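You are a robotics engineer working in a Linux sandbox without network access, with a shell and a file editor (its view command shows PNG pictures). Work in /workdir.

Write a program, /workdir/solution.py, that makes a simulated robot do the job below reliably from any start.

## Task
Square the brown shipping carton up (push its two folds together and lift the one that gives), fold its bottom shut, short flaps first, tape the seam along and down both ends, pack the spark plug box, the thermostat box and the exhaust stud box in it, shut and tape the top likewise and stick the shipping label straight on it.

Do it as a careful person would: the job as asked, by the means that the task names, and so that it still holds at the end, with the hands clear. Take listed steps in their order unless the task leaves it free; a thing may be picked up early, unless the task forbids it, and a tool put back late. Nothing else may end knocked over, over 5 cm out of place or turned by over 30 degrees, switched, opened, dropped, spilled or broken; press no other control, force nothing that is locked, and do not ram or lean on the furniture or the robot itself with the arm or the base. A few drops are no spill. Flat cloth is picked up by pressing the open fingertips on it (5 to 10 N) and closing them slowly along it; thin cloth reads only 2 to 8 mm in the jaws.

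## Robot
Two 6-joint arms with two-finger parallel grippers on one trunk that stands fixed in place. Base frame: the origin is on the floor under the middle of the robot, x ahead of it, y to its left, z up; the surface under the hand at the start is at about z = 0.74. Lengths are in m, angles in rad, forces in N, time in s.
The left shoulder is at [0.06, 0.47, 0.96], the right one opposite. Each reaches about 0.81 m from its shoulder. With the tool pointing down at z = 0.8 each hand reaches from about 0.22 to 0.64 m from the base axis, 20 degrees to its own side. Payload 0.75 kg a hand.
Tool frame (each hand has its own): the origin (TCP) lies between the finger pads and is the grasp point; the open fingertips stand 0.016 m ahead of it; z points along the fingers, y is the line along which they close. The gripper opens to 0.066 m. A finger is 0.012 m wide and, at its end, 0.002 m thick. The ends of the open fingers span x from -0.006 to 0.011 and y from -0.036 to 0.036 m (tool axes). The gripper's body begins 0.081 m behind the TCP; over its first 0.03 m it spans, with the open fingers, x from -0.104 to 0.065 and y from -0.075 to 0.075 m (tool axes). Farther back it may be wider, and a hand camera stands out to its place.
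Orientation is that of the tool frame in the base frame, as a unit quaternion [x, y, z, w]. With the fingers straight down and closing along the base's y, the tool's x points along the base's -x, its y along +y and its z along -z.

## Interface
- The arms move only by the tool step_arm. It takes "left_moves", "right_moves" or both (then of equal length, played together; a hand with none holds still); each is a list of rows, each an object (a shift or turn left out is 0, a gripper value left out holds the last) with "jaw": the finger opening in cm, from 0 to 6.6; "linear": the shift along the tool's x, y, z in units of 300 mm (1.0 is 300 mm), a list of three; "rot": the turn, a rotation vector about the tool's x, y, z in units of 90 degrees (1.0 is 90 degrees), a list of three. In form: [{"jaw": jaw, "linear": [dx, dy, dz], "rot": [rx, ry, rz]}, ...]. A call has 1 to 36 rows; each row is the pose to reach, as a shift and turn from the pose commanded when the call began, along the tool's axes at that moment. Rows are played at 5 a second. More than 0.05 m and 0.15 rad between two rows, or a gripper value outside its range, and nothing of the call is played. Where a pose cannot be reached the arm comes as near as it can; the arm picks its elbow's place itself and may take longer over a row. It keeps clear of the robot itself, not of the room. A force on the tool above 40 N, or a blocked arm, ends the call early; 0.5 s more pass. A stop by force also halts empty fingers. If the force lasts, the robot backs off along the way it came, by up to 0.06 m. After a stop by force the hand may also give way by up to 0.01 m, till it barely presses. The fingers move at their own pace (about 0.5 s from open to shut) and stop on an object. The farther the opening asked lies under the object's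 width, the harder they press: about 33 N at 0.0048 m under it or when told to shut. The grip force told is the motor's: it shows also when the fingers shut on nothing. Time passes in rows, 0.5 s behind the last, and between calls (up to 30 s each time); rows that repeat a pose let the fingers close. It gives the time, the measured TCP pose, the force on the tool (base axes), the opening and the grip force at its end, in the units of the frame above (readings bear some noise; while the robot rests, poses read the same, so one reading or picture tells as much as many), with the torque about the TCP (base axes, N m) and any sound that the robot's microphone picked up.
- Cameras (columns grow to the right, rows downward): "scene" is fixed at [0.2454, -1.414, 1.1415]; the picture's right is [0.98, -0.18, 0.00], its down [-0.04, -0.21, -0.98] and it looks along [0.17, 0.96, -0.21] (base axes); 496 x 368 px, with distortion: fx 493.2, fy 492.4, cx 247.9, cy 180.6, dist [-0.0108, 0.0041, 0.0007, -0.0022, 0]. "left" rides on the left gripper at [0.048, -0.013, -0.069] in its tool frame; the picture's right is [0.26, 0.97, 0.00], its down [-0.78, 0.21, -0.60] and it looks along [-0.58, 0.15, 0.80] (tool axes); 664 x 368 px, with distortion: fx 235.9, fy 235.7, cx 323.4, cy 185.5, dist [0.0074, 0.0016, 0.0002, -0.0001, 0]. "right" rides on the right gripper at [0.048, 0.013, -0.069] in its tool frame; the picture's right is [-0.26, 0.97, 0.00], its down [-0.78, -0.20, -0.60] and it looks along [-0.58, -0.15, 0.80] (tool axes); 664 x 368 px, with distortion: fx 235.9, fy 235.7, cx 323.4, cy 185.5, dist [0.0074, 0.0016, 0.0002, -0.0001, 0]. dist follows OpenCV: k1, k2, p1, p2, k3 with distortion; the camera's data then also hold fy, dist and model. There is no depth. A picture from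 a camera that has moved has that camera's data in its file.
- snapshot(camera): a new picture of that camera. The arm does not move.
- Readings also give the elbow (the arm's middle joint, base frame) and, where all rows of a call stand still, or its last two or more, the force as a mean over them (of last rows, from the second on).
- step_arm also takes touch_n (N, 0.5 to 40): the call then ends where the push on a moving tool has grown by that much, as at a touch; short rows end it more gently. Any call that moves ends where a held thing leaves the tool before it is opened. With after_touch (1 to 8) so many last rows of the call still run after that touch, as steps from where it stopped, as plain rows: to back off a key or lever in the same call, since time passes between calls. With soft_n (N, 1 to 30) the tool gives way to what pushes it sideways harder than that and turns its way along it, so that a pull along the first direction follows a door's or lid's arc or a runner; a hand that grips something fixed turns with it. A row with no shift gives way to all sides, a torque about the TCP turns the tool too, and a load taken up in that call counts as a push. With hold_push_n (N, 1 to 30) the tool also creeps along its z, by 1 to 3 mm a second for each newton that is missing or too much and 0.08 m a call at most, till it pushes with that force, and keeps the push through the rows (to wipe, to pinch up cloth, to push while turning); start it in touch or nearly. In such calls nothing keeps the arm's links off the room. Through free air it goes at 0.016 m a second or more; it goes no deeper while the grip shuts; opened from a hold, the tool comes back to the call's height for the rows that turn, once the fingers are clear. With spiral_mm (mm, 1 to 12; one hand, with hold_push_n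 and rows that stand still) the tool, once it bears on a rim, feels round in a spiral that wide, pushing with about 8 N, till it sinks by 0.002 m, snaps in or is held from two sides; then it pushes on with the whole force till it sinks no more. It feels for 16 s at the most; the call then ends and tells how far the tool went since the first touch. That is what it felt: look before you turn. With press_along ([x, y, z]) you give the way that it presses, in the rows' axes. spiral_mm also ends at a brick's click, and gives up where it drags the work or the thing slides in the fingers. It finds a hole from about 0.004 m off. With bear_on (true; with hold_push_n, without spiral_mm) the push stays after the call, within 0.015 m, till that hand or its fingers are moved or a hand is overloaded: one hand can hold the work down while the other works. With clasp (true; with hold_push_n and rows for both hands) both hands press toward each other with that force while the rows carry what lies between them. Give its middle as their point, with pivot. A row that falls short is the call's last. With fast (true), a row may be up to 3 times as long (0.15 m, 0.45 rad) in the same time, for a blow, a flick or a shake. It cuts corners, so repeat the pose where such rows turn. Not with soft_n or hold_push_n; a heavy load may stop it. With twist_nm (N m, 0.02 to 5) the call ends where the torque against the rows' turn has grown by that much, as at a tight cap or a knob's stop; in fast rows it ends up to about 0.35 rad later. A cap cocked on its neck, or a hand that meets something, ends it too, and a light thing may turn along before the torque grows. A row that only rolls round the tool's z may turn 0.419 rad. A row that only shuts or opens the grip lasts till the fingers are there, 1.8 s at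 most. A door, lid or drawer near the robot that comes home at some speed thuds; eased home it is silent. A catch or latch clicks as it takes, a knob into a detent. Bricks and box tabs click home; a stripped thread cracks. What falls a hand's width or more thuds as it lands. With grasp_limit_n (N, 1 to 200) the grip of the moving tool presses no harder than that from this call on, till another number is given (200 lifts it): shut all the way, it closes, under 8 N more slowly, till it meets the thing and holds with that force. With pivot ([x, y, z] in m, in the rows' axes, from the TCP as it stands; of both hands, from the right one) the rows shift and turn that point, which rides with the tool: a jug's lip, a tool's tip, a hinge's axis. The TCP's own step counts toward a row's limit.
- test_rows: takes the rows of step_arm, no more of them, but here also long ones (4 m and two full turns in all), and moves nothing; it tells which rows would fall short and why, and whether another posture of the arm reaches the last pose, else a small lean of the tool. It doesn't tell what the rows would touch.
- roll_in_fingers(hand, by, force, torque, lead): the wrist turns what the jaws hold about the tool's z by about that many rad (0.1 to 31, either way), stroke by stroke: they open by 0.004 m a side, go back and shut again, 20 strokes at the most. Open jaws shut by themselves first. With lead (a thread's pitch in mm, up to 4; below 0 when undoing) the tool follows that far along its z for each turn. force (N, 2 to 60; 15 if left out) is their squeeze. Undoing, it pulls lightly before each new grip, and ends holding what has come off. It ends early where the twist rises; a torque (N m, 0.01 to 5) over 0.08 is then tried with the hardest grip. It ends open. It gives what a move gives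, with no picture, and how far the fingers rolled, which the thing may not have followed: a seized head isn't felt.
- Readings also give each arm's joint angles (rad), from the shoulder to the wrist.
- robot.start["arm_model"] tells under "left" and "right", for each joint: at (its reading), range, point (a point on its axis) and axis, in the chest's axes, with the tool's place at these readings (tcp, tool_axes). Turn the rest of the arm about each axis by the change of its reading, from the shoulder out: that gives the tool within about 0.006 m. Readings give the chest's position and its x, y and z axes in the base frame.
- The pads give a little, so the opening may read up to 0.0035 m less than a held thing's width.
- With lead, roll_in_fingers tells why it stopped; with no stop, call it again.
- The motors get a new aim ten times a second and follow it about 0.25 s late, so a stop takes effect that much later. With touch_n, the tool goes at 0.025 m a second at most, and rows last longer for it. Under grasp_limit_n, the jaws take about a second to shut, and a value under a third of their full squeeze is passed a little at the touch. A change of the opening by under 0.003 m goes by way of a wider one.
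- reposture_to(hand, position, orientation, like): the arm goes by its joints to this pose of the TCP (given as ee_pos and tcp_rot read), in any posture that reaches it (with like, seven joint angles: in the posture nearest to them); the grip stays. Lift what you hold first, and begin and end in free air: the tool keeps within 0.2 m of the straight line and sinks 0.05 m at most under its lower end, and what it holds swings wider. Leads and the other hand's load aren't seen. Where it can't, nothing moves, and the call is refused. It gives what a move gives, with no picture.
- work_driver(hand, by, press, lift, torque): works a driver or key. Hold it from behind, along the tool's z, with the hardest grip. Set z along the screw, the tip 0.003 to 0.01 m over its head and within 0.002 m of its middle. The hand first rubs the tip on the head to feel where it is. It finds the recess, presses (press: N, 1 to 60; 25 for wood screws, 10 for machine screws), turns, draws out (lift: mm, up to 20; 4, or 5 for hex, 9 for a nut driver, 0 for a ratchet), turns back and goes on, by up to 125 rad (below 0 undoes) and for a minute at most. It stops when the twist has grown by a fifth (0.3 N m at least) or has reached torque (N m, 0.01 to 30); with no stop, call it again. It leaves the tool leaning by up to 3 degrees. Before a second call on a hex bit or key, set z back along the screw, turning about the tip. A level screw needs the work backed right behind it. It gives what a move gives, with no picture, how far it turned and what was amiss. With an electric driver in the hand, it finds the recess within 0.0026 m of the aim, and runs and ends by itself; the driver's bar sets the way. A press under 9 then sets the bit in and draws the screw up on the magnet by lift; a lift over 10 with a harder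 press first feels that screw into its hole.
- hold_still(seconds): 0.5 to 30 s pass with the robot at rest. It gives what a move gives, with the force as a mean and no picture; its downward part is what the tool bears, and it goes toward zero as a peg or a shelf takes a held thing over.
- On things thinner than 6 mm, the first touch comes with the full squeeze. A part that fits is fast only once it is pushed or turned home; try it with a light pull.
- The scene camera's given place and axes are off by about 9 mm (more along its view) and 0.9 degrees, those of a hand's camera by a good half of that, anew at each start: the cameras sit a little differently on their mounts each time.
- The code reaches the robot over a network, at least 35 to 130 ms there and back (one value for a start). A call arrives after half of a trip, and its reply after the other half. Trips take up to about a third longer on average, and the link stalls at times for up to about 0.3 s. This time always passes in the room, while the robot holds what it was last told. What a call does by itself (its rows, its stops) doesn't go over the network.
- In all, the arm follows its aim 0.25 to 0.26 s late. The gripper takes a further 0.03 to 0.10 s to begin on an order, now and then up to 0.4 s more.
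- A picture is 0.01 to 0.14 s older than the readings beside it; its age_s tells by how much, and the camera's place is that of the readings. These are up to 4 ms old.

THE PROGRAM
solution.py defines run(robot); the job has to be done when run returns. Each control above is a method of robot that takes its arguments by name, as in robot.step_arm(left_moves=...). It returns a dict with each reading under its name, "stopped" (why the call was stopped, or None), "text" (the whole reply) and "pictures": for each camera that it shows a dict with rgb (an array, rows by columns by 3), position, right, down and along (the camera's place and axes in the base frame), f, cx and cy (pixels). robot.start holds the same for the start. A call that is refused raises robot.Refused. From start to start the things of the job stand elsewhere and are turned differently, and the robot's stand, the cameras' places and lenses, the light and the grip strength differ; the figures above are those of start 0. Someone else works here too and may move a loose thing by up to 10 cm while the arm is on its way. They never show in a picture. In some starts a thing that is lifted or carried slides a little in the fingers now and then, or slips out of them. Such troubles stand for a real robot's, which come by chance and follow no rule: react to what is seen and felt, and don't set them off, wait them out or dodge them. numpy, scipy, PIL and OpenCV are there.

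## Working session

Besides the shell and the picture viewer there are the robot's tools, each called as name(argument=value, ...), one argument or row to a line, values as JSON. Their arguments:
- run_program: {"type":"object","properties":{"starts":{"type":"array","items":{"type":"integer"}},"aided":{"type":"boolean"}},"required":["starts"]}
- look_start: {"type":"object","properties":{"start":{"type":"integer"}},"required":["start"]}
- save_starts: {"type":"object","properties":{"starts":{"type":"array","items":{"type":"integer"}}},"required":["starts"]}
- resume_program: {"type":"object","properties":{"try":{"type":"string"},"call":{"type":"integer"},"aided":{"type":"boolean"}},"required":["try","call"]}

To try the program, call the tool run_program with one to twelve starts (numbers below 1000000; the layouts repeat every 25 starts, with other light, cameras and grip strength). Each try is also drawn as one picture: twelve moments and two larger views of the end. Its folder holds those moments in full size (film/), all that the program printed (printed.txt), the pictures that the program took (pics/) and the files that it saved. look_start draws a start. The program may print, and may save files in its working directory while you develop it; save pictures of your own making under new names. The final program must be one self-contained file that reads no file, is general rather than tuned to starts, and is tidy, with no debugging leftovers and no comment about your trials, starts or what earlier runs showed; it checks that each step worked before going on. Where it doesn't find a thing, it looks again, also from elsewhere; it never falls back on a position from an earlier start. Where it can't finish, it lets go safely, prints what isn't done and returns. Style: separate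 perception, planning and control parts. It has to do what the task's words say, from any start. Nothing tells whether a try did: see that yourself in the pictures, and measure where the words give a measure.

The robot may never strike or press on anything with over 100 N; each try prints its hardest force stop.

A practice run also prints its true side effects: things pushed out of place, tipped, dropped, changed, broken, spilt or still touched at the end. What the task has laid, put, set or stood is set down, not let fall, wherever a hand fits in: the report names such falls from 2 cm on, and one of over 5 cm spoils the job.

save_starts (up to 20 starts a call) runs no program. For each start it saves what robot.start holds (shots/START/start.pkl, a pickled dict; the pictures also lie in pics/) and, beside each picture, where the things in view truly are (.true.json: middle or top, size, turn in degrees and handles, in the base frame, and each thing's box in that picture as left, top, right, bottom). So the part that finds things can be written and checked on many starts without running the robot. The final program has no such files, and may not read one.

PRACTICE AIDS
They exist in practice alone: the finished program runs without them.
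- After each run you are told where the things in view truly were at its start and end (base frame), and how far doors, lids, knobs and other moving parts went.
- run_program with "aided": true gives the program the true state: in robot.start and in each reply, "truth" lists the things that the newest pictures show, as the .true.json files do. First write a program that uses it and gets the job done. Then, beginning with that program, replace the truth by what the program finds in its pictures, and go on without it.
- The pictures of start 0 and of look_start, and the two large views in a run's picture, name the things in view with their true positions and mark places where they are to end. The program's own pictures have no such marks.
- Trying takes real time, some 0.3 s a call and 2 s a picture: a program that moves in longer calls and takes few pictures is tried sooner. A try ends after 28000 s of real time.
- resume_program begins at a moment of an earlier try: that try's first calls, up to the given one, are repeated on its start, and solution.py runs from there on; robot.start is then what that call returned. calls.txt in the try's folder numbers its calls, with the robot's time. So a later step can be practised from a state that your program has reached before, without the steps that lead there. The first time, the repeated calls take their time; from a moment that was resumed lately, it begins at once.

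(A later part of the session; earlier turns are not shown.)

```bash
cd /workdir; cat src/k_moves.py
```

```text
# =============================================================================
# Planning: manoeuvres
# =============================================================================

SHUT = 0.002
SPRUNG_BACK = 72 * DEG


def between(x, xs, *columns):
    """Each column's value at x."""
    return [np.interp(x, xs, column) for column in columns]


class Manoeuvre:
    """The plan of one step. ways holds each working arm's key poses and jaws its opening; cartons lists the
    shapes that the carton takes meanwhile."""
    cartons = ()

    def __init__(self, ways, jaws):
        self.ways, self.jaws = ways, jaws

    @cached_property
    def postures(self):
        """For each arm, its ease and the wrist's bend."""
        return {arm: arm.chain.best_bend(way) for arm, way in self.ways.items()}

    @cached_property
    def volume(self):
        """The room that hands and carton take."""
        hands = [hand_spheres(self.jaws[arm]).at(pose).rows for arm, way in self.ways.items() for pose in way]
        rows = np.vstack(hands + [panel.spheres.rows for carton in self.cartons for panel in carton.panels()])
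        return Spheres(rows)

    def merit(self, fixtures, at_least=-1.0):
        """1 or more if it is within easy reach and well clear of the fixtures; below 0 it is cramped."""
        ease = min(ease for ease, _ in self.postures.values()) / (10 * DEG)
        return ease if ease <= at_least else min(ease, (self.volume.gaps(fixtures).min() - 0.008) / 0.015)


class Shove:
    """A push on an edge of the flat carton, along an azimuth of its frame. Off the middle it also turns the carton."""
    GYRATION = 0.11

    def __init__(self, azimuth, aside, distance):
        self.azimuth, self.distance = azimuth, distance
        along, across, half = direction(azimuth), direction(azimuth + np.pi / 2), vec(FLAT_HALF, LONG_CREASE + FLAP, 0)
        offset = aside * (abs(across @ half) - 0.047) + 1e-6
        self.point = offset * across - along * half
        self.pivot, self.lever = -self.GYRATION ** 2 / offset * across, offset + self.GYRATION ** 2 / offset
        self.result = self.motion(1)

    def motion(self, share):
        return Pose(self.pivot, rot_z(-share * self.distance / self.lever)) @ Pose(-self.pivot)


class Sliding(Manoeuvre):
    """Two fingertips that brush the table give the flat carton a Shove."""

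    def __init__(self, arm, flat, shove, dip, roll):
        self.arm, self.flat, self.shove, self.R = arm, flat, shove, pointing(shove.azimuth, dip, roll)
        self.goal = flat @ shove.result
        self.ways = {arm: [self.push(0, 0.018) + 0.07 * EZ, self.push(0, 0.018), self.push(1), self.push(1, 0.02) + 0.05 * EZ]}
        self.jaws = {arm: JAW_OPEN}

    def push(self, share, gap=0.005):
        point = self.shove.point - gap * direction(self.shove.azimuth) - 0.001 * EZ
        return self.flat @ self.shove.motion(share) @ tips_at(point, self.R)


class Shifting(Manoeuvre):
    """Both hands press lightly on the flat carton's folds and slide it between them."""
    last = 1

    def __init__(self, arms, flat, goal, dips):
        self.flat, self.goal, self.dips = flat, goal, dict(zip(arms, vec(*dips) * DEG))
        self.ways = {arm: [self.clasp(arm, 0, 0.015) + 0.07 * EZ, self.clasp(arm, 0, 0.012), self.clasp(arm, 0.5),
                           self.clasp(arm, 1), self.clasp(arm, 1, 0.02)] for arm in arms}
        self.jaws = dict.fromkeys(arms, JAW_OPEN)

    def clasp(self, arm, stage, gap=0.0):
        R = pointing(np.pi * (arm.name == "right"), self.dips[arm])
        return self.flat.toward(self.goal, stage) @ tips_at(vec(-arm.chain.side * (FLAT_HALF + 0.005 + gap), 0, -0.001), R)


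def lying_carton(flat, skew):
    """The carton opened to this angle from where it lay flat."""
    return Carton(flat @ Pose((WIDTH / 2 * (np.cos(skew) - 1), 0, BOARD + WIDTH / 2 * np.sin(skew)), rot_x(np.pi / 2)), skew)


class Squaring(Manoeuvre):
    """The left fingers stop the flat carton's low fold. One right finger pushes the raised fold against them and
    lifts it; then the other bears on the top and bends the carton past square, so that it stays open."""
    SPAN = 0.055
    LIFTING_TIP, BEARING_TIP, STOPPING_TIP = vec(0.004, -SPAN / 2, 0.016), vec(0.004, SPAN / 2 + 0.001, 0.016), vec(-0.001, 0, 0.016)

    def __init__(self, arms, flat):
        self.flat = flat
        left, right = arms
        self.ways = {left: [self.stop(0.012, 0.06), self.stop(0.012, 0.004), self.stop(0.002, 0.006, 94 * DEG)],
                     right: [self.push(0.014, 0.07), self.push(0, 0.008), *(self.lift(a * DEG) for a in (20, 45, 75, 94)),
                             *(self.bend(stage) for stage in range(6))]}
        self.ways[left].append(self.ways[left][-1] @ Pose(-0.1 * EZ))
        self.jaws = {left: 0.06, right: self.SPAN}
        self.cartons = [lying_carton(flat, angle * DEG) for angle in (2, 90, 130)]

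    @staticmethod
    def result(flat):
        return lying_carton(flat @ Pose(0.025 * EX), SPRUNG_BACK)

    def stop(self, gap, height, opened=0.0):
        R = pointing(0, np.interp(opened / DEG, (6, 45, 100), (67, 47, 41)) * DEG)
        return self.flat @ Pose(vec(-FLAT_HALF - gap, 0, height) - R @ self.STOPPING_TIP, R)

    def right_hand(self, point, dip, tip):
        R = pointing(np.pi, dip, np.pi / 2)
        return self.flat @ Pose(point - R @ tip, R)

    def push(self, gap, height):
        return self.right_hand(vec(FLAT_HALF + gap, 0, height), 69 * DEG, self.LIFTING_TIP)

    @staticmethod
    def fold(opened):
        return vec(FLAT_HALF - WIDTH + WIDTH * np.cos(opened), 0, BOARD + WIDTH * np.sin(opened))

    def lift(self, opened, squeeze=0.025, lean=0.0):
        x, z, dip = between(opened / DEG, (6, 30, 60, 90), (-squeeze, -0.008, -0.003, 0),
                            (-0.001, -0.003, -0.006, -0.006), (69, 63, 55, 55))
        return self.right_hand(self.fold(opened) + (x, 0, z), dip * DEG + lean, self.LIFTING_TIP)

    def bend(self, stage):
        opened, shift, press, dip = between(stage, range(6), (94, 110, 130, 110, 90, 70), (0, 0, 0.02, 0.02, 0.02, 0.02),
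                                            (0.015, 0.015, 0.008, 0.004, 0.002, 0), (92, 100, 100, 100, 92, 92))
        return self.right_hand(self.fold(opened * DEG) + (shift - self.SPAN, 0, BOARD - press), dip * DEG, self.BEARING_TIP)


class Standing(Manoeuvre):
    """A hand pinches the lying carton's upper flap, at a slant to its edge, and stands the carton on end."""

    def __init__(self, arm, carton, station, slant, camera_up):
        self.arm, self.carton, self.goal = arm, carton, station
        side = arm.chain.side
        R = axes((-side * np.sin(slant), 0, -np.cos(slant)), x=side * (-1 if camera_up else 1) * EX)
        self.pinch = tips_at(vec(0.02 * side, -BOARD / 2, FLAP - 0.03), R)
        astride = tips_at(carton.flap(2)(self.pinch(FINGERTIP)) - 0.005 * EZ, self.hold(0).R)
        self.ways = {arm: [astride @ Pose(-0.06 * EZ) - 0.02 * EZ, astride, *(self.hold(share) for share in np.linspace(0, 1, 6)),
                           self.hold(1) @ Pose(-0.06 * EZ)]}
        self.jaws = {arm: 0.055}
        self.cartons = [self.carton_at(share) for share in (0.3, 0.6, 1)]

    def carton_at(self, share):
        return self.carton.moved(self.carton.pose.toward(self.goal, share)).resting(0.012 * min(1, 2 * share))

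    def hold(self, share):
        return self.carton_at(share).flap(2, 0, -26 * DEG * max(0, 1 - 3 * share)) @ self.pinch


class ShortFolding(Manoeuvre):
    """Each hand pushes the short flap on its side far enough in that it stays; this also squares the carton."""
    OVERBEND = 158 * DEG

    def __init__(self, arms, carton):
        self.carton = carton
        self.ways = {arm: [self.push(arm, 0, 0.035) + 0.04 * EZ, self.push(arm, 0, 0.012), self.push(arm, np.pi / 2),
                           self.push(arm, self.OVERBEND)] for arm in arms}
        self.jaws, self.cartons = dict.fromkeys(arms, SHUT), [carton]

    def push(self, arm, angle, gap=0.0):
        squared = (np.pi / 2 - self.carton.skew) * np.clip(angle / (70 * DEG), 0, 1)
        carton = Carton(self.carton.pose @ Pose(R=rot_z(-squared / 4)), self.carton.skew + squared)
        out, dip = between(angle / DEG, (0, 45, 90, 130, 150), (0.055, 0.055, 0.04, 0.036, 0.034), (45, 57, 70, 85, 85))
        k = end_wall(arm)
        R = pointing(heading(carton.wall(k).R[:, 1]), dip * DEG, -arm.chain.side * np.pi / 2)
        return tips_at(carton.flap(k, 0, angle)((0, -BOARD - 0.002 - gap, out)), R)


def end_wall(arm):
    return 3 if arm.name == "left" else 1


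def long_wall(arm):
    return 2 if arm.name == "left" else 0


class LongFolding(Manoeuvre):
    """The left hand folds the far long flap down and the right hand the near one."""

    def __init__(self, arms, carton):
        self.carton = carton
        self.start = min(-16 * DEG, carton.flaps[0, ::2].min() - 8 * DEG)
        self.ways = {arm: [self.push(arm, self.start) + 0.06 * EZ, *(self.push(arm, a) for a in (self.start, 0, 100 * DEG))]
                     for arm in arms}
        self.jaws, self.cartons = dict(zip(arms, (SHUT, JAW_OPEN))), [carton]

    def push(self, arm, angle):
        out, turn = between(angle / DEG, (-60, -45, 0, 70), (0.09, 0.075, 0.058, 0.058), (22, 22, 22, 10))
        yaw = self.carton.pose.yaw
        R = pointing(yaw - turn * DEG, 40 * DEG, -np.pi / 2) if arm.name == "left" else pointing(yaw + np.pi / 2, 60 * DEG)
        return tips_at(self.carton.flap(long_wall(arm), 0, angle)((0, -BOARD - 0.005, out)), R)


class Splaying(Manoeuvre):
    """Both hands bend the long flaps outward, to make room for the hand that packs."""
    OVERBEND, REST = -100 * DEG, -52 * DEG

    def __init__(self, arms, carton):
        self.carton = carton
        self.ways = {arm: [self.push(arm, 0, 0.025) + 0.05 * EZ, self.push(arm, 0, 0.025), self.push(arm, self.OVERBEND)]
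                     for arm in arms}
        self.jaws, self.cartons = dict.fromkeys(arms, SHUT), [carton.folded(0, self.OVERBEND)]

    def push(self, arm, angle, gap=0.0):
        R = pointing(self.carton.pose.yaw + np.pi * (arm.name == "right"), 55 * DEG)
        return tips_at(self.carton.flap(long_wall(arm), 0, angle)((0, 0.002 + gap, 0.06)), R)


class Clasping(Manoeuvre):
    """Both hands press their open fingertips on the carton's ends and take it through some poses."""

    def __init__(self, arms, carton, poses, tilts, rolls, height):
        self.carton, self.poses, self.tilts, self.height = carton, poses, vec(*tilts) * DEG, height
        self.rolls, self.last = dict(zip(arms, vec(*rolls) * DEG)), len(poses) - 1
        self.ways = {arm: [self.clasp(arm, 0, 0.05) + 0.04 * EZ, *(self.clasp(arm, stage) for stage in range(len(poses))),
                           self.clasp(arm, self.last, 0.03)] for arm in arms}
        self.jaws, self.cartons = dict.fromkeys(arms, 0.06), [carton.moved(pose) for pose in poses]

    def clasp(self, arm, stage, gap=0.0):
        k = min(int(stage), self.last - 1)
        wall = self.carton.moved(self.poses[k].toward(self.poses[k + 1], stage - k)).wall(end_wall(arm))
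        tilt = np.interp(stage, range(len(self.tilts)), self.tilts)
        R = wall.R @ axes(EY, x=-EZ) @ rot_z(self.rolls[arm]) @ rot_y(tilt)
        return tips_at(wall((0, -BOARD - gap - 0.004 * abs(np.sin(tilt)), self.height)), R)


def carrying(arms, carton, station):
    goal = Pose((*station.p[:2], carton.pose.p[2] + 0.003), station.R)
    return Clasping(arms, carton, [carton.pose, goal], (35, 35), (-10, 20), -0.005)


def turning_over(arms, carton, station):
    aloft = on_table(min(station.p[0], 0.38), -0.06, -np.pi / 2, 0.2)
    poses = [carton.pose, *(aloft @ Pose(R=rot_x(-angle * DEG)) for angle in (0, 60, 120, 180)),
             *(station @ Pose(height * EZ, rot_x(np.pi)) for height in (0.09, 0.052))]
    return Clasping(arms, carton, poses, (30, 25, 8, -8, -25, -35, -35), (-20, 20), -0.015)


class Taping(Manoeuvre):
    """The right hand rolls the gun up the carton's right end, along the seam and down the left end, and leans it
    back onto its blade. The left hand holds the flaps down ahead of the roller, then steadies the carton's edge.
    The roller's stations give its place along the carton and above its top, in mm, and the gun's lean in degrees."""
    GRIP = tips_at(vec(-0.172, 0.035, -0.023), pointing(0, 57 * DEG))
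    READY, START = (160, -45, 16), (133, -60, 16)
    UP_AND_OVER = [(100, -50, 13), (100, -3, 13), (105, 12, 15), (100, 18, 15), (90, 14, 15), (85, -5, 15), (10, -6, 15)]
    ALONG = [(-40, -6, 28), (-90, -6, 50)]
    OVER_THE_EDGE = [(-115, -6, 57), (-126, 0, 60), (-116, -6, 63), (-106, -12, 65)]
    TAIL = 58
    CUT = [(-106, -46, 58), (-106, -50, 50), (-106, -53, 42)]
    AWAY = [(-160, -50, 42), (-160, 40, 28)]

    def __init__(self, arms, carton, grip=GRIP):
        self.top, self.grip = carton.top, grip
        left, right = arms
        stations = [self.READY, self.START, *self.UP_AND_OVER[1::2], *self.ALONG, (-106, -45, 66), *self.AWAY]
        self.ways = {left: [self.hold_flaps(0.075), self.hold_flaps(0)], right: [self.roller(*s) for s in stations]}
        self.jaws, self.cartons = {left: JAW_OPEN, right: 0.022}, [carton]
        self.steadying = Manoeuvre({left: [self.steady(0.02), self.steady(0)]}, {left: SHUT})

    def roller(self, x, z, lean):
        return self.top @ Pose(vec(x, 0, z) / 1000, axes(-EY, x=-EZ) @ rot_z(lean * DEG)) @ self.grip

    def hold_flaps(self, height):
        R = pointing(0, 42 * DEG)
        return self.top @ Pose(vec(-0.06, 0, height) - R @ vec(0.011, 0, 0.016), R)

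    def steady(self, height):
        return self.top @ tips_at(vec(-0.07, 0.062, height), pointing(-45 * DEG, 30 * DEG, np.pi))


class Peeling(Manoeuvre):
    """A hand pinches the label's free end from above and below and draws it off the feeder."""

    def __init__(self, arm, label, askew, roll):
        self.arm, self.askew, self.roll = arm, askew, roll
        R = pointing(askew, 14 * DEG, roll)
        self.hold = tips_at(-0.035 * EX, R)
        way = [self.hold - 0.045 * direction(askew, 10 * DEG)] + [self.hold + vec(x, 0, z) for x, z in (
            (0, 0), (-0.01, 0.003), (-0.04, 0.01), (-0.085, 0.02), (-0.105, 0.05))]
        self.ways, self.jaws = {arm: [label @ pose for pose in way]}, {arm: 0.03}


class Labelling(Manoeuvre):
    """One hand lays the label on a top flap, free end first; the other presses that end on and wipes it down."""

    def __init__(self, peeling, wiper, carton, flap, turn, dip, roll):
        self.peeling, self.wiper, self.wiping = peeling, wiper, pointing(np.pi, dip, roll)
        self.choice = flap, turn, dip, roll
        self.spot = carton.top @ Pose(0.039 * flap * EY, rot_z(turn))
        self.ways = {peeling.arm: [self.lay(-0.022, 0.085), self.lay(-0.035, 0.008), self.lay(-0.13, 0.04)],
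                     wiper: [self.wipe(0.11, 0.08), self.wipe(0.035, 0), self.wipe(-0.044, 0)]}
        self.jaws = {peeling.arm: 0.0, wiper: 0.045}

    def lay(self, x, height):
        return self.spot @ tips_at(vec(x, 0, height), pointing(self.peeling.askew, 21 * DEG, self.peeling.roll))

    def wipe(self, x, height):
        return self.spot @ tips_at(vec(x, 0, height + 0.003), self.wiping)
```

```bash
cd /workdir; cat src/l_layout.py; cat dev/harness.py dev/truth.py mk.sh
```

```text
# =============================================================================
# Planning: where on the table to work
# =============================================================================

def appraise(make, fixtures, at_least):
    """The least merit of the manoeuvres that a function yields, and those; it gives up below at_least."""
    merit, manoeuvres = 1.0, []
    try:
        for manoeuvre in make():
            manoeuvres.append(manoeuvre)
            merit = min(merit, manoeuvre.merit(fixtures, at_least))
            if merit <= at_least:
                break
    except Failure:
        merit = -np.inf
    return merit, manoeuvres


def choose(options, fixtures, what):
    """Of options, each a cost and a function that yields manoeuvres, the manoeuvres with the best merit less cost."""
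    best, chosen = -2.5, None
    for cost, make in sorted(options, key=lambda option: option[0]):
        if 1 - cost > best:
            merit, manoeuvres = appraise(make, fixtures, best + cost)
            if merit - cost > best:
                best, chosen = merit - cost, manoeuvres
    if not chosen:
        raise Failure(f"there is no room or reach for {what}")
    return chosen


def upright_carton(station, on_flaps):
    return Carton(station, flaps=[[0] * 4, [0 if on_flaps else np.pi / 2] * 4]).resting()


def stations(table, ideal, xs, ys, yaws):
    """Places for the carton on the table, each with a cost for being off the ideal and for a corner that overhangs."""
    for place in product(xs, ys, vec(*yaws) * DEG):
        overhang = table.distance(Block(on_table(*place), (LENGTH + 0.02, WIDTH + 0.02, 0)).corners).max()
        if overhang < 0.04:
            yield np.linalg.norm((place - ideal) * (4, 4, 1.2)) + 12 * overhang, on_table(*place)


def plan_taping_station(arms, table, fixtures):
    def work(station):
        for on_flaps in (False, True):
            carton = upright_carton(station, on_flaps).folded(np.pi / 2, np.pi / 2)
            taping = Taping(arms, carton)
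            yield from (taping, taping.steadying, carrying(arms, carton, station))
    places = stations(table, vec(0.36, -0.17, -59 * DEG), np.arange(0.34, 0.45, 0.02), np.arange(-0.2, -0.13, 0.015), (-55, -59, -63, -68))
    manoeuvres = choose([(cost, partial(work, station)) for cost, station in places], fixtures, "taping")
    return station_of(manoeuvres[0].cartons[0]), manoeuvres


def plan_folding_station(arms, table, fixtures, taping_station):
    def work(station):
        low, tall = upright_carton(station, False), upright_carton(station, True)
        yield LongFolding(arms, low.folded(np.pi / 2, Splaying.REST))
        yield Splaying(arms, low)
        yield ShortFolding(arms, low)
        yield ShortFolding(arms, Carton(tall.pose, SPRUNG_BACK))
        yield LongFolding(arms, tall.folded(np.pi / 2, 0))
        yield carrying(arms, low.folded(np.pi / 2, 0), taping_station)
        yield turning_over(arms, upright_carton(taping_station, True).folded(np.pi / 2, np.pi / 2), station)
    places = stations(table, vec(0.36, 0, -75 * DEG), np.arange(0.3, 0.45, 0.015), np.arange(-0.1, 0.05, 0.02), (-91, -83, -75, -67, -59))
    manoeuvres = choose([(cost, partial(work, station)) for cost, station in places], fixtures, "folding")
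    return station_of(manoeuvres[0].carton), manoeuvres


def station_of(carton):
    return on_table(*carton.pose.p[:2], carton.pose.yaw)


def plan_standing(arms, fixtures, carton, station):
    def work(arm, slant, camera_up):
        yield Standing(arm, carton, station, slant * DEG, camera_up)
    grips = ((30, False), (20, False), (10, False), (42, True), (30, True), (20, True))
    options = [(0.005 * abs(slant - 30), partial(work, arm, slant, up)) for arm in arms for slant, up in grips]
    return choose(options, fixtures, "standing the carton up")[0]


def erecting(arms, fixtures, flat, station):
    """The manoeuvres that take the carton from where it lies flat to its station."""
    yield Squaring(arms, flat)
    yield plan_standing(arms, fixtures, Squaring.result(flat), station)


def plan_squaring_station(arms, table, fixtures, station):
    places = stations(table, vec(0.37, -0.18, -90 * DEG), np.arange(0.35, 0.47, 0.02), (-0.22, -0.2, -0.18, -0.16), (-96, -90, -84, -76))
    manoeuvres = choose([(cost, partial(erecting, arms, fixtures, flat, station)) for cost, flat in places], fixtures, "squaring")
    return manoeuvres[0].flat, manoeuvres


def plan_sliding(arms, world, flat, goal):
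    """A Shifting that takes the flat carton to the goal; where the hands cannot do that, a Sliding toward it."""
    def off(pose):
        return np.linalg.norm([*(pose.p - goal.p), 0.2 * wrap(pose.yaw - goal.yaw)])

    def spare(pose):
        sheet = Block(pose, (2 * FLAT_HALF, 2 * (LONG_CREASE + FLAP), 0.002)).spheres
        return min(0.012, sheet.gaps(world.fixtures[len(ROBOT_STAND):]).min()) - world.table.distance(pose.p - 0.06 * EX)

    def ways():
        yield from (Shifting(arms, flat, goal, dips) for dips in product((70, 58), (90, 75, 105, 60)))
        shoves = [Shove(edge * np.pi / 2, aside, distance) for edge in range(4) for aside in (-1, -0.4, 0, 0.4, 1)
                  for distance in (0.025, 0.045, 0.07, 0.1)]
        for shove in sorted(shoves, key=lambda shove: off(flat @ shove.result)):
            if spare(flat @ shove.result) > spare(flat) - 0.002:
                yield from (Sliding(arm, flat, shove, dip * DEG, roll)
                            for dip in (75, 95, 60, 112, 130) for roll in (0, np.pi) for arm in arms)
    for way in ways():
        if way.merit(world.fixtures, 0.1) > 0.1:
            return way
    raise Failure("the flat carton cannot be brought within reach")


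def slidings(arms, world, flat, goal):
    """The room that it takes to bring the flat carton to the goal, as manoeuvres."""
    for _ in range(4):
        way = plan_sliding(arms, world, flat, goal)
        swept = Manoeuvre(way.ways, way.jaws)
        swept.cartons = [lying_carton(flat.toward(way.goal, share), 2 * DEG) for share in (0.5, 1)]
        yield swept
        flat = way.goal
        if flat is goal:
            break


def plan_labelling(arms, world, label):
    """A Peeling and the Labelling that follows from it."""
    carton = world.carton

    def work(peeling, *choice):
        yield peeling
        yield Labelling(peeling, arms[peeling.arm is arms[0]], carton, *choice)
    peelings = [Peeling(arm, label, askew * DEG, roll * np.pi / 2)
                for arm in arms for askew in (0, 12, -12, 25, -25, 38, -38) for roll in (1, -1)]
    peelings = [peeling for peeling in peelings if peeling.volume.gaps(carton.panels()).min() > 0.015]
    options = [(1.5 * abs(peeling.askew) + 0.01 * abs(dip - 60) + 0.05 * roll, partial(work, peeling, flap, turn, dip * DEG, roll))
               for peeling in peelings for flap in (1, -1) for turn in (0, np.pi) for dip in (60, 45, 80) for roll in (0, np.pi)]
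    return choose(options, ROBOT_STAND, "labelling")


def parking_places(box, table, reserved, others):
    """Places for a box, clear of the reserved Spheres and of other things; those far from the work come first."""
    places = []
    for x, y, yaw in product(np.arange(0.22, 0.62, 0.015), np.arange(-0.1, 0.52, 0.015), np.arange(0, 180, 30) * DEG):
        if table.distance(vec(x, y, TABLE)) > 0 or reserved.distance(vec(x, y, TABLE + 0.02)) < 0.03:
            continue
        place = standing((x, y, yaw), box.size)
        if table.distance(Block(on_table(x, y, yaw), (box.size + 0.02) * (1, 1, 0)).corners).max() < 1e-6:
            spare = reserved.gaps([place])[0]
            apart = min(min(other.distance(place.edges).min(), place.distance(other.edges).min()) for other in others)
            if spare > 0.015 and apart > 0.014:
                places.append((2 * min(spare, 0.04) + min(apart, 0.035) + 0.25 * y - 0.1 * x, place))
    return [place for _, place in sorted(places, key=lambda entry: -entry[0])]


def plan_parking(arms, name, world, reserved, carton):
    """A grasp and a place for a box that is in the way or cannot be packed from where it is, or None.
    Where the left hand cannot bring it straight to a good place, it is first brought within easy reach."""
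    box, left = world.goods[name], arms[:1]
    obstacles = world.obstacles(box)
    others = [other for other in world.fixtures + list(world.goods.values()) if isinstance(other, Block) and other is not box]

    def packable(goal):
        return plan_packing(left, goal, name, carton, others + [TABLE_TOP] + carton.panels())

    def handy(goal):
        return any(grasps(left, goal, obstacles, plain=True))
    panels = Spheres(*(panel.spheres.rows for panel in world.carton.panels()))
    for arm, keep_clear, suits in [(arms[0], reserved, packable)] + [(arm, panels, handy) for arm in arms if not handy(box)]:
        holds = list(islice(grasps([arm], box, obstacles), 4))
        for place in parking_places(box, world.table, keep_clear, others)[:600:2] if holds else ():
            for grasp, half_turn in product(holds, (0, np.pi)):
                goal = Block(place.pose @ Pose(R=rot_z(half_turn)), box.size)
                pose = goal.pose @ grasp.hold
                if room(arm, [pose + HOVER * EZ, pose], obstacles) > 0.007:
                    if suits(goal):
                        return grasp, goal
                    break
    return None


def plan_clearing(arms, world, manoeuvres, station):
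    """The next box to move, as its name, grasp and new place, or None when all are well placed."""
    carton = upright_carton(station, False).folded(0, Splaying.REST)
    rows = np.vstack([manoeuvre.volume.rows for manoeuvre in manoeuvres])
    reserved, misplaced = Spheres(rows[rows[:, 2] - rows[:, 3] < TABLE + 0.075]), []
    spare = {name: reserved.gaps([box])[0] for name, box in world.goods.items()}
    for name, box in world.goods.items():
        plan = spare[name] > 0.006 and plan_packing(arms[:1], box, name, carton, world.obstacles(box, carton))
        if plan:
            reserved = Spheres(reserved.rows, hand_spheres(JAW_OPEN).at(plan[0].pose).rows)
        else:
            misplaced.append(name)
    for name in sorted(misplaced, key=lambda name: np.linalg.norm(world.goods[name].pose.p - arms[0].chain.shoulder)):
        plan = plan_parking(arms, name, world, reserved, carton)
        if plan:
            return name, *plan
    if misplaced:
        raise Failure(f"there is no way to put the {misplaced[0]} aside")
    return None

# ---- development harness ----
import pickle, os, builtins, traceback, sys, time, types
np.set_printoptions(precision=4, suppress=True, linewidth=220)
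_out = open('out.txt', 'a')
class Spy:
    def __init__(s, robot):
        s._r = robot; s.start = robot.start; s.Refused = robot.Refused; s.n = 0; s.log = []; s.last = robot.start; s.T = {}; s.t = robot.start.get('time_s', 0)
        s.upd(robot.start)
    def upd(s, r):
        for x in r.get('truth', []): s.T[x['name'].replace('brown shipping ', '').replace('carton ', '')] = dict(x, n=s.n)
    def __getattr__(s, name):
        def call(**k):
            r = getattr(s._r, name)(**k); s.n += 1; s.upd(r)
            if 'time_s' in r: s.last = r; s.t = r['time_s']
            for key, v in r.items():
                if (key not in s.start or key == 'heard') and key not in ('taken', 'stops so far', 'truth') and 'allow a turn' not in key and 'mean' not in key: note('!!', key, str(v)[:110]) if str(v).replace('rip','').strip(', ') else 0
            e = dict(n=s.n, kind=name, r=r, state={k: v for k, v in s.last.items() if k not in ('truth', 'pictures', 'text')}, args=k)
            if JOB: e['aim'] = {a.name: a.joints for a in JOB.arms}; e['errors'] = {a.name: a.chain.errors.copy() for a in JOB.arms}; e['white'] = {a.name: a.chain.white for a in JOB.arms}
            s.log.append(e)
            return r
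        return call
JOB = SPY = None
import re
def note(*a): builtins.print('[%d %.0fs]' % (SPY.n, SPY.t), re.sub(r'(?<=\S) +', ' ', re.sub(r'array|np.float64|\.(?=[ \],])|(?<=\[) +', '', ' '.join(map(str, a)))), file=_out, flush=True)
def where(): return '<'.join('%s:%d'%(f.name,f.lineno) for f in traceback.extract_tb(sys.exc_info()[2])[:0:-1])
def scene(): JOB.pilot.play(); SPY.snapshot(camera='scene')
def _mm(v): return ','.join('%d'%round(x*1e3) for x in v)
def _dg(v): return ','.join('%d'%round(x/DEG) for x in np.ravel(v))
def _fresh(k): return k in SPY.T and SPY.T[k]['n']==SPY.n
def _perr(P,Q,per=2*np.pi): return 'None' if P is None else _mm((P.p-Q.p)[:2])+',%.1f'%(wrap(P.yaw-Q.yaw,per)/DEG)
def _pl(P): return '(%s %s)'%(_mm(P.p),_dg(P.yaw))
def _tgun(): g=SPY.T['red tape gun'];return on_table(*g['centre'][:2],g['yaw']*DEG,.029)@Pose((.1425,-.053,0))
def _hgun(P):
    g=SPY.T['red tape gun'];c,h=np.array(g['centre']),np.array(g['handles'][0]);a=P.R@unit((.0934,.017,0));b=unit(c-h)
    RR=rot(np.cross(a,b))@P.R;return Pose((c+h)/2-RR@vec(-.1425-.0467,.053-.0085,0),RR)
def _TK():
    K=upright(true_carton());K.old='' if any(v['n']==SPY.n and 'now' in v for v in SPY.T.values()) else 'OLD';return K
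def _ks(K): return '%s%s t%s sk%s fl %s'%(K.old,_pl(K.pose),_dg(np.arccos(np.clip(K.pose.R[2,2],-1,1))),_dg(K.skew),_dg(K.flaps[0]))
def probe(kind,*a):
    try: _probe(kind,*a)
    except Exception as e: note(kind,'probe?',repr(e)[:60])
def _probe(kind,*a):
    J=JOB;W=J.world;T=SPY.T
    if kind=='survey':
        t=T['label feeder'];K=_TK()
        note('survey flat',_pl(K.pose),_perr(W.carton.pose,K.pose),'gun',_perr(W.gun,_tgun()),'feeder',_perr(W.feeder,on_table(*t['centre'][:2],(t['yaw']+90)*DEG)),*[_perr(W.goods[n].pose,true_box(n).pose,np.pi) for n in GOODS],'st',*map(_pl,(J.squaring_station,J.folding_station,J.taping_station)))
    elif kind=='flat': K=_TK();note('flat',_ks(K),'err',_perr(W.carton.pose,K.pose))
    elif kind=='carton': K=_TK();C=W.carton;note('carton',_ks(K),'err',_perr(C.pose,K.pose),'sk',_dg(C.skew-K.skew),'fl',_dg(C.flaps[0]-K.flaps[0]))
    elif kind in GOODS:
        b=a[0] if a else W.goods[kind];t=true_box(kind);note(kind[:5],'' if _fresh(kind) else 'OLD',_pl(t.pose),'tilt',T[kind]['tilt'],'err',_perr(b and b.pose,t.pose,np.pi),*(['in',_mm(_TK().pose.local(t.pose.p))] if a[1:] else []))
    elif kind=='gun': note('gun err',_perr(W.gun,_tgun()))
    elif kind=='held gun': G=_hgun(a[1]);note('held gun','' if _fresh('red tape gun') else 'OLD','true',_mm(a[1].local(G.p)),'seen',a[0] and _mm(a[1].local(a[0].p)))
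    elif kind=='roller':
        p=a[0];K=_TK();P=J.right.pose@p.grip.inverse();G=_hgun(P);S=K.top
        note('roll',_mm(np.array(a[1])/1e3),K.old,'K',_mm(p.top.local(S.p)),'' if _fresh('red tape gun') else 'OLD','true',_mm(S.local(G.p)),'read',_mm(p.top.local(P.p)),'lean',_dg(np.arcsin((G.R[:,0]@S.R)[:2])),'F',_mm(J.right.force@S.R/1e3),'fl',_dg(K.flaps[0,::2]))
    elif kind=='label':
        t=T['shipping label'];P=Pose(t['centre'],rot_z((t['yaw']+90)*DEG));note('label',_pl(P),'tilt',t['tilt'],'err',_perr(a[0],P,np.pi),*(['on carton',_mm(_TK().top.local(P.p)),_dg(wrap(P.yaw-_TK().pose.yaw,np.pi))] if a[1:] else []))
    elif kind=='state': note(*a,_ks(_TK()),*['%s lag %s F %s'%(x.name[0],_mm(x.lag),_mm(x.force/1e3)) for x in J.arms])
    else: note(kind,*a)
class _P(pickle.Pickler):
    def persistent_id(s, o):
        if o is SPY: return 'spy'
        if isinstance(o, (type, types.FunctionType)) and globals().get(o.__name__) is o and o.__module__ == Pose.__module__: return 'g:' + o.__name__
class _U(pickle.Unpickler):
    def persistent_load(s, i): return SPY if i == 'spy' else globals()[i[2:]]
def checkpoint(name):
    JOB.pilot.play()
    if SPY.log and SPY.log[-1]['kind'] == 'snapshot': SPY.hold_still(seconds=0.5)
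    with open('ck_%s.pkl' % name, 'wb') as f: _P(f).dump((JOB, SPY.n, SPY.T))
    note('CHECKPOINT', name, SPY.t)
def run(robot):
    global JOB, SPY
    SPY = Spy(robot); first = 0
    if robot.start.get('time_s', 1) > 0:
        d, first = min(((abs(t - robot.start['time_s']), d, k) for d, k, t in RESUME))[1:]
        JOB, SPY.n, SPY.T = _U(open('/workdir/runs/%s/ck_%s.pkl' % (d, first), 'rb')).load(); first += 1
    else: JOB = Job(SPY)
    try:
        for k, (what, step) in list(enumerate(JOB.steps()))[first:LAST + 1]:
            t = time.process_time(); JOB.insist(step)
            note('DONE', what, 'cpu', round(time.process_time() - t)); checkpoint(k)
        builtins.print('ok', LAST)
    except Exception:
        note('Traceback', where(), repr(sys.exc_info()[1])); builtins.print(k, repr(sys.exc_info()[1])[:90])
        for c in ('scene', 'left', 'right'): SPY.snapshot(camera=c)
    finally:
        pickle.dump(SPY.log, open('log.pkl', 'wb'))
WN=['front','right','back','left']
def true_carton(T=None):
    T=T or SPY.T
    n=max(v.get('n',0) for k,v in T.items() if 'now' in v)
    w=max((T[k] for k in('right wall','left wall','back wall') if k in T),key=lambda v:v.get('n',0))
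    sk=(180-w['now'] if 'back' in w['name'] else w['now'])*DEG
    fl=[[T.get(f'{s} {e} flap',{'now':0})['now']*DEG for s in WN] for e in('bottom','top')]
    K=Carton(Pose(),sk,fl);names=['carton','right wall','back wall','left wall']+[f'{s} {e} flap' for e in('bottom','top') for s in WN]
    A,B=[],[]
    for i,(nm,b) in enumerate(zip(names,K.panels())):
        if nm in T and T[nm].get('n',0)==n:
            A.append(b.pose.p);B.append(T[nm]['centre'])
            if i>3:A.append(K.flap(i%4,i//4-1).p);B.append(T[nm]['pivot'])
            elif i:A.append(K.wall(i)((-(WIDTH if i%2 else LENGTH)/2,0,0)));B.append(T[nm]['pivot'])
    A,B=np.array(A),np.array(B);U,_,V=np.linalg.svd((B-B.mean(0)).T@(A-A.mean(0)));R=U@np.diag([1,1,np.linalg.det(U@V)])@V
    K.pose=Pose(B.mean(0)-R@A.mean(0),R);K.err=np.abs(K.pose(A)-B).max();return K
def upright(K):
    if K.pose.R[2,2]<-.7:K=Carton(K.pose@Pose(R=rot_x(np.pi)),np.pi-K.skew,K.flaps[::-1][:,[2,1,0,3]])
    return K
def true_box(name,T=None):
    t=(T or SPY.T)[name];return Block(Pose(t['centre'],rot_z(t['yaw']*DEG)),t['size'])
#!/bin/bash
# usage: mk.sh LAST [rundir:checkpoint ...]
cd /workdir; cat src/*.py dev/harness.py dev/truth.py dev/exp.py > solution.py
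echo "LAST=$1;RESUME=[]" >> solution.py; shift
for a in "$@"; do d=${a%:*}; k=${a#*:}; l=$(grep "CHECKPOINT $k " runs/$d/out.txt); echo "$d $l"; echo "RESUME.append(('$d',$k,${l##* }))" >> solution.py; done
python3 -m py_compile solution.py; date +%T
```

```bash
cd /workdir; for s in 12 14 15 19; do echo "== $s"; cut -c1-230 runs/046_start$s/out.txt | grep -v "lift\|bend" | tail -32; done; ls runs/046_start14
```

```text
== 12
[104 198s] confirm [(0.0)]
[114 211s] met -0.0021 0.0042 -0.0011 (393,-181,747 -90) t90 sk2 fl 0,0,0,0 l lag -3,-1,-1 F -7,10,7 r lag -1,9,1 F -13,-13,8
[115 214s] squeezed (396,-178,751 -90) t90 sk5 fl 0,0,0,0 l lag -5,-4,0 F -5,12,12 r lag -4,20,3 F -1,-22,-9
[129 246s] carton (393,-154,816 -90) t90 sk74 fl 0,0,0,0 err -1,2,0.5 sk -1 fl 0,0,1,1
[129 246s] DONE square the carton up cpu 26
[130 249s] CHECKPOINT 1 249.2
[132 253s] confirm [(0.0)]
[135 259s] !! stopped in row 5 (left hand) the held thing left the tool; the commanded pose is now the measured one
[135 259s] TROUBLE stopped in row 5 (left hand): the held thing left the tool; the commanded pose is now the measured one play:1949<grip:1982<stand_up:2334
[139 264s] confirm [(0.1)]
[144 273s] pinched left 0.0113 (345,-108,844 -87) t80 sk35 fl 0,0,-15,0 l lag -1,-1,-1 F 0,-3,-7 r lag 1,0,-4 F 7,2,3
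[146 279s] stood (370,-4,912 -48) t6 sk68 fl 0,0,-4,0 l lag 3,-2,2 F 2,-3,7 r lag 1,0,-4 F 6,0,2
[151 286s] carton (377,-15,866 -44) t0 sk71 fl 0,0,-3,0 err -12,-4,-9.7 sk 4 fl 1,2,-3,3
[151 286s] DONE stand the carton up cpu 1
[152 288s] CHECKPOINT 2 288.4
[154 294s] confirm [(0.0)]
[160 302s] clasped -0.013 (379,-18,866 -41) t0 sk61 fl 0,0,-3,0 l lag 5,1,-1 F -14,17,5 r lag -7,5,-1 F -4,-10,4
[161 305s] borne (388,-2,869 -52) t1 sk59 fl 0,0,-3,0 l lag 1,-1,1 F -14,9,3 r lag -5,4,-4 F 20,5,-6
[165 311s] carton (387,-1,866 -52) t0 sk60 fl 0,0,-3,0 err -12,-1,-6.0 sk 6 fl 2,3,-4,3
[167 315s] confirm [(0.02)]
[173 324s] clasped -0.0122 (389,-5,866 -48) t0 sk55 fl 0,0,-3,0 l lag 1,-1,1 F -13,15,5 r lag -8,6,0 F -12,-13,5
[174 326s] borne (386,-2,867 -54) t0 sk52 fl 0,0,-3,0 l lag -1,0,-1 F -13,7,4 r lag -4,1,-2 F 17,6,-7
[178 331s] carton (386,-2,866 -55) t0 sk57 fl 0,0,-3,0 err -8,1,-3.2 sk 3 fl 4,3,-7,2
[180 336s] confirm [(0.0)]
[188 346s] TROUBLE the carton is not between the hands clasp:2028<bear:2350<bring_to:2368<fold_short_flaps:2393
[192 351s] confirm [(0.04)]
[202 363s] TROUBLE the carton is not between the hands clasp:2028<bear:2350<bring_to:2368<fold_short_flaps:2393
[206 368s] confirm [(0.06)]
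[215 379s] TROUBLE the carton is not between the hands clasp:2028<bear:2350<bring_to:2368<fold_short_flaps:2393
[219 384s] confirm [(0.05)]
[227 394s] TROUBLE the carton is not between the hands clasp:2028<bear:2350<bring_to:2368<fold_short_flaps:2393
[229 398s] Traceback clasp:2028<bear:2350<bring_to:2368<fold_short_flaps:2393<insist:2203 Failure('the carton is not between the hands')
== 14
[30 55s] calibration [0.86 1 0.9 0.93 0.96 0.98 0.9 0.88 1 1 0.96 0.99 0.9 ]
[33 62s] survey flat (404,-174,746 -72) 0,0,-0.2 gun -2,0,-0.0 feeder -3,2,-0.9 1,1,-0.7 0,2,0.7 1,0,1.1 st (390,-160,740 -90) (375,0,740 -67) (380,-170,740 -63)
[33 62s] DONE look over the table cpu 10
[34 68s] CHECKPOINT 0 68.2
[36 73s] spark (412,134,760 -172) tilt 0 err 2,2,-0.1
[39 79s] spark (412,134,760 -172) tilt 0 err 1,0,-0.6
[49 94s] spark (279,437,760 90) tilt 0 err 1,3,0.0
[51 101s] exhau (561,61,755 36) tilt 0 err 2,0,0.1
[55 108s] exhau (561,61,755 36) tilt 0 err 1,0,0.1
[67 127s] exhau (397,440,755 -83) tilt 0 err 3,0,-7.0
[70 131s] flat (404,-174,746 -72) t90 sk2 fl 0,0,0,0 err 2,0,-0.1
[73 136s] confirm [(0.0), (0.0)]
[78 142s] clasped -0.0025 (403,-173,747 -72) t90 sk2 fl 0,0,0,0 l lag 1,-4,-4 F -14,24,14 r lag -2,4,-3 F 7,-3,3
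[79 145s] borne (392,-160,747 -90) t90 sk2 fl 0,0,0,0 l lag -3,-2,-4 F -12,15,9 r lag -5,5,-3 F 16,-4,0
[84 151s] flat (392,-160,746 -90) t90 sk2 fl 0,0,0,0 err 2,1,0.1
[86 156s] confirm [(0.0)]
[97 169s] met -0.0012 0.004 -0.0013 (394,-160,747 -91) t90 sk2 fl 0,0,0,0 l lag 0,0,-2 F -5,9,7 r lag -1,10,1 F -10,-14,7
[98 171s] squeezed (396,-156,750 -91) t90 sk4 fl 0,0,0,0 l lag -3,-4,-1 F -4,12,10 r lag -3,20,5 F -1,-21,-10
[112 201s] carton (396,-133,815 -90) t90 sk72 fl 0,0,0,0 err 3,0,-0.3 sk 0 fl 0,-1,0,0
[112 201s] DONE square the carton up cpu 14
== 15
[40 80s] therm (320,178,760 176) tilt 0 err -1,2,0.2
[40 80s] TROUBLE the thermostat box has been moved take:2252<clear_table:2238<place_flat_carton:2276<square_up:2298
[44 89s] therm (320,178,760 176) tilt 0 err -1,2,0.7
[48 96s] therm (320,178,760 176) tilt 0 err 0,2,0.1
[59 111s] therm (371,378,760 179) tilt 0 err -1,2,1.0
[61 119s] exhau (372,49,755 -131) tilt 0 err 2,0,-0.5
[63 121s] exhau (372,49,755 -131) tilt 0 err 1,1,-0.1
[72 137s] exhau (250,394,755 -90) tilt 0 err 0,1,0.0
[75 141s] flat (368,-216,747 -109) t90 sk2 fl 0,0,0,0 err 3,-1,0.2
[77 148s] confirm [(0.0)]
[86 164s] flat (328,-213,747 -87) t90 sk2 fl 0,0,0,0 err 3,0,0.3
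[89 169s] confirm [(0.0), (0.0)]
[91 172s] clasped -0.001 (329,-212,746 -87) t90 sk2 fl 0,0,0,0 l lag -4,-2,-4 F -9,21,10 r lag 0,6,-1 F -11,-12,8
[92 174s] borne (343,-164,747 -84) t90 sk2 fl 0,0,0,0 l lag -1,1,-4 F 8,-11,-4 r lag -2,10,-1 F -13,-15,10
[97 180s] flat (343,-163,747 -84) t90 sk2 fl 0,0,0,0 err 2,0,0.1
[99 186s] confirm [(0.0)]
[109 199s] met -0.0055 0.0046 0.0005 (344,-158,747 -84) t90 sk2 fl 0,0,0,0 l lag -4,4,-8 F -3,5,3 r lag -2,5,1 F -11,-10,6
[110 202s] squeezed (346,-154,750 -83) t90 sk2 fl 0,0,0,0 l lag -6,1,-8 F -2,9,8 r lag -7,19,4 F -1,-23,-11
[113 210s] !! stopped in row 5 (right hand) the force on the tool passed its limit at 42 N (the readings are from after the stop); the commanded pose is n
[113 210s] TROUBLE stopped in row 5 (right hand): the force on the tool passed its limit at 42 N (the readings are from after the stop); the commanded pose is now the measured one play:1949<move:1953<square_up:2313
[118 218s] flat (351,-141,747 -82) t90 sk2 fl 0,0,0,0 err 3,0,0.1
[120 225s] confirm [(0.0)]
[131 241s] met -0.0072 0.0044 0.0005 (350,-133,747 -82) t90 sk2 fl 0,0,0,0 l lag -3,7,-11 F 4,-4,-3 r lag 1,4,2 F -12,-6,8
[132 244s] squeezed (348,-118,747 -83) t90 sk2 fl 0,0,0,0 l lag -2,8,-11 F 3,-4,-4 r lag 2,2,2 F -3,-1,-10
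[146 279s] carton (350,-120,747 -83) t90 sk2 fl 0,0,0,0 err 1,-1,0.7 sk -1 fl 1,0,0,0
[146 279s] TROUBLE the carton has not stayed open square_up:2324
[151 288s] flat (350,-120,747 -83) t90 sk2 fl 0,0,0,0 err 2,0,-0.0
[154 296s] confirm [(0.0), (0.0)]
[159 303s] clasped -0.001 (350,-119,746 -83) t90 sk2 fl 0,0,0,0 l lag -5,-4,-4 F -12,22,15 r lag -2,6,-1 F -11,-12,9
[160 305s] !! stopped in row 3 (left hand) the force on the tool passed its limit at 40 N (the readings are from after the stop); the commanded pose is n
[160 305s] TROUBLE stopped in row 3 (left hand): the force on the tool passed its limit at 40 N (the readings are from after the stop); the commanded pose is now the measured one play:1949<move:1953<bear:2353<place_flat_carton:228
[162 308s] Traceback play:1949<move:1953<bear:2353<place_flat_carton:2285<square_up:2298<insist:2203 Blocked('stopped in row 3 (left hand): the force on the tool passed its limit at 40 N (the readings are from after the stop); the
== 19
[34 69s] DONE look over the table cpu 11
[35 77s] CHECKPOINT 0 76.9
[37 82s] therm (326,219,760 -18) tilt 0 err 0,-2,-0.2
[40 85s] therm (326,219,760 -18) tilt 0 err -1,-2,0.6
[50 101s] therm (251,380,760 90) tilt 0 err -1,0,0.0
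[52 106s] exhau (300,50,755 -148) tilt 0 err -1,-2,-0.7
[54 108s] exhau (300,50,755 -148) tilt 0 err 0,-3,-1.0
[66 125s] exhau (366,379,755 -90) tilt 0 err 4,1,0.0
[68 131s] spark (556,-27,760 11) tilt 0 err 0,0,0.8
[70 133s] spark (556,-27,760 11) tilt 0 err 1,0,0.7
[80 150s] spark (474,361,760 -3) tilt 0 err 1,4,3.0
[83 154s] flat (360,-207,746 -104) t90 sk2 fl 0,0,0,0 err 1,-3,0.3
[86 158s] confirm [(0.0), (0.0)]
[90 163s] clasped -0.001 (361,-204,746 -104) t90 sk2 fl 0,0,0,0 l lag -6,-5,-4 F -16,22,10 r lag 0,2,-1 F -10,-9,8
[91 164s] !! stopped in row 4 (right hand) the force on the tool passed its limit at 42 N (the readings are from after the stop); the commanded pose is n
[91 164s] TROUBLE stopped in row 4 (right hand): the force on the tool passed its limit at 42 N (the readings are from after the stop); the commanded pose is now the measured one play:1949<move:1953<bear:2353<place_flat_carton:228
[96 170s] flat (364,-202,746 -103) t90 sk2 fl 0,0,0,0 err 1,-2,0.5
[99 175s] confirm [(0.0), (0.0)]
[105 182s] clasped -0.0009 (363,-201,746 -103) t90 sk2 fl 0,0,0,0 l lag -5,-2,-3 F -12,19,8 r lag 0,4,-1 F -10,-10,11
[106 183s] !! stopped in row 3 (right hand) the force on the tool passed its limit at 47 N (the readings are from after the stop); the commanded pose is n
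[106 183s] TROUBLE stopped in row 3 (right hand): the force on the tool passed its limit at 47 N (the readings are from after the stop); the commanded pose is now the measured one play:1949<move:1953<bear:2353<place_flat_carton:22
[111 189s] flat (365,-202,746 -102) t90 sk2 fl 0,0,0,0 err 1,-2,0.3
[114 194s] confirm [(0.0), (0.0)]
[119 200s] clasped -0.0013 (365,-200,747 -102) t90 sk2 fl 0,0,0,0 l lag -5,-4,-3 F 0,4,6 r lag -1,3,-1 F -10,-11,11
[120 201s] !! stopped in row 4 (right hand) the force on the tool passed its limit at 46 N (the readings are from after the stop); the commanded pose is n
[120 201s] TROUBLE stopped in row 4 (right hand): the force on the tool passed its limit at 46 N (the readings are from after the stop); the commanded pose is now the measured one play:1949<move:1953<bear:2353<place_flat_carton:22
[125 209s] flat (365,-200,746 -102) t90 sk2 fl 0,0,0,0 err 2,-2,0.3
[128 217s] confirm [(0.0), (0.0)]
[131 222s] clasped -0.001 (366,-196,746 -101) t90 sk2 fl 0,0,0,0 l lag -6,-6,-2 F -14,20,8 r lag -3,3,-1 F -11,-9,10
[132 224s] !! stopped in row 4 (right hand) the force on the tool passed its limit at 44 N (the readings are from after the stop); the commanded pose is n
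[132 224s] TROUBLE stopped in row 4 (right hand): the force on the tool passed its limit at 44 N (the readings are from after the stop); the commanded pose is now the measured one play:1949<move:1953<bear:2353<place_flat_carton:22
[134 227s] Traceback play:1949<move:1953<bear:2353<place_flat_carton:2285<square_up:2298<insist:2203 Blocked('stopped in row 4 (right hand): the force on the tool passed its limit at 44 N (the readings are from after the stop); th
calls.txt
ck_0.pkl
ck_1.pkl
film
film.png
out.txt
pics
printed.txt
solution.py
```

```bash
cd /workdir; cat runs/046_start14/printed.txt | tail; tail -3 runs/046_start14/calls.txt | cut -c1-300; ls -la runs/046_start14 runs/046_start13; df -h /workdir; du -sh runs; free -g
```

```text
111 201.3 s snapshot
112 201.4 s snapshot
113 203.3 s hold_still
runs/046_start13:
total 959804
drwxr-xr-x  4 agent agent      4096 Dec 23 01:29 .
drwxr-xr-x 70 agent agent      4096 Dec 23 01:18 ..
-rw-r--r--  1 agent agent      3369 Jan  1  1970 calls.txt
-rw-r--r--  1 agent agent 157508879 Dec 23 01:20 ck_0.pkl
-rw-r--r--  1 agent agent 197616187 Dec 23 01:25 ck_1.pkl
-rw-r--r--  1 agent agent 197616187 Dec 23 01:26 ck_2.pkl
-rw-r--r--  1 agent agent 197616187 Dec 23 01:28 ck_3.pkl
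-rw-r--r--  1 agent agent 197616187 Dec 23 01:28 ck_4.pkl
drwxr-xr-x  2 agent agent      4096 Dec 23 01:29 film
-rw-r--r--  1 agent agent   1331192 Jan  1  1970 film.png
-rw-r--r--  1 agent agent  33333600 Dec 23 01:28 log.pkl
-rw-r--r--  1 agent agent      4426 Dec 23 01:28 out.txt
drwxr-xr-x  2 agent agent      4096 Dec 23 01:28 pics
-rw-r--r--  1 agent agent         5 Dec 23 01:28 printed.txt
-rw-r--r--  1 agent agent    129480 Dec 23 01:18 solution.py

runs/046_start14:
total 277656
drwxr-xr-x  4 agent agent      4096 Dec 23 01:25 .
drwxr-xr-x 70 agent agent      4096 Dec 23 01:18 ..
-rw-r--r--  1 agent agent      2214 Jan  1  1970 calls.txt
-rw-r--r--  1 agent agent 157755904 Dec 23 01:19 ck_0.pkl
-rw-r--r--  1 agent agent 124966013 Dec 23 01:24 ck_1.pkl
drwxr-xr-x  2 agent agent      4096 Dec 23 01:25 film
-rw-r--r--  1 agent agent   1432980 Jan  1  1970 film.png
-rw-r--r--  1 agent agent      2318 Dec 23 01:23 out.txt
drwxr-xr-x  2 agent agent      4096 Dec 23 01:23 pics
-rw-r--r--  1 agent agent         0 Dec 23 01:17 printed.txt
-rw-r--r--  1 agent agent    129480 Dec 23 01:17 solution.py
Filesystem      Size  Used Avail Use% Mounted on
/dev/vda        252G   22G   60G  27% /
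17G	runs
               total        used        free      shared  buff/cache   available
Mem:               3           0           2           0           1           3
Swap:              0           0           0
```

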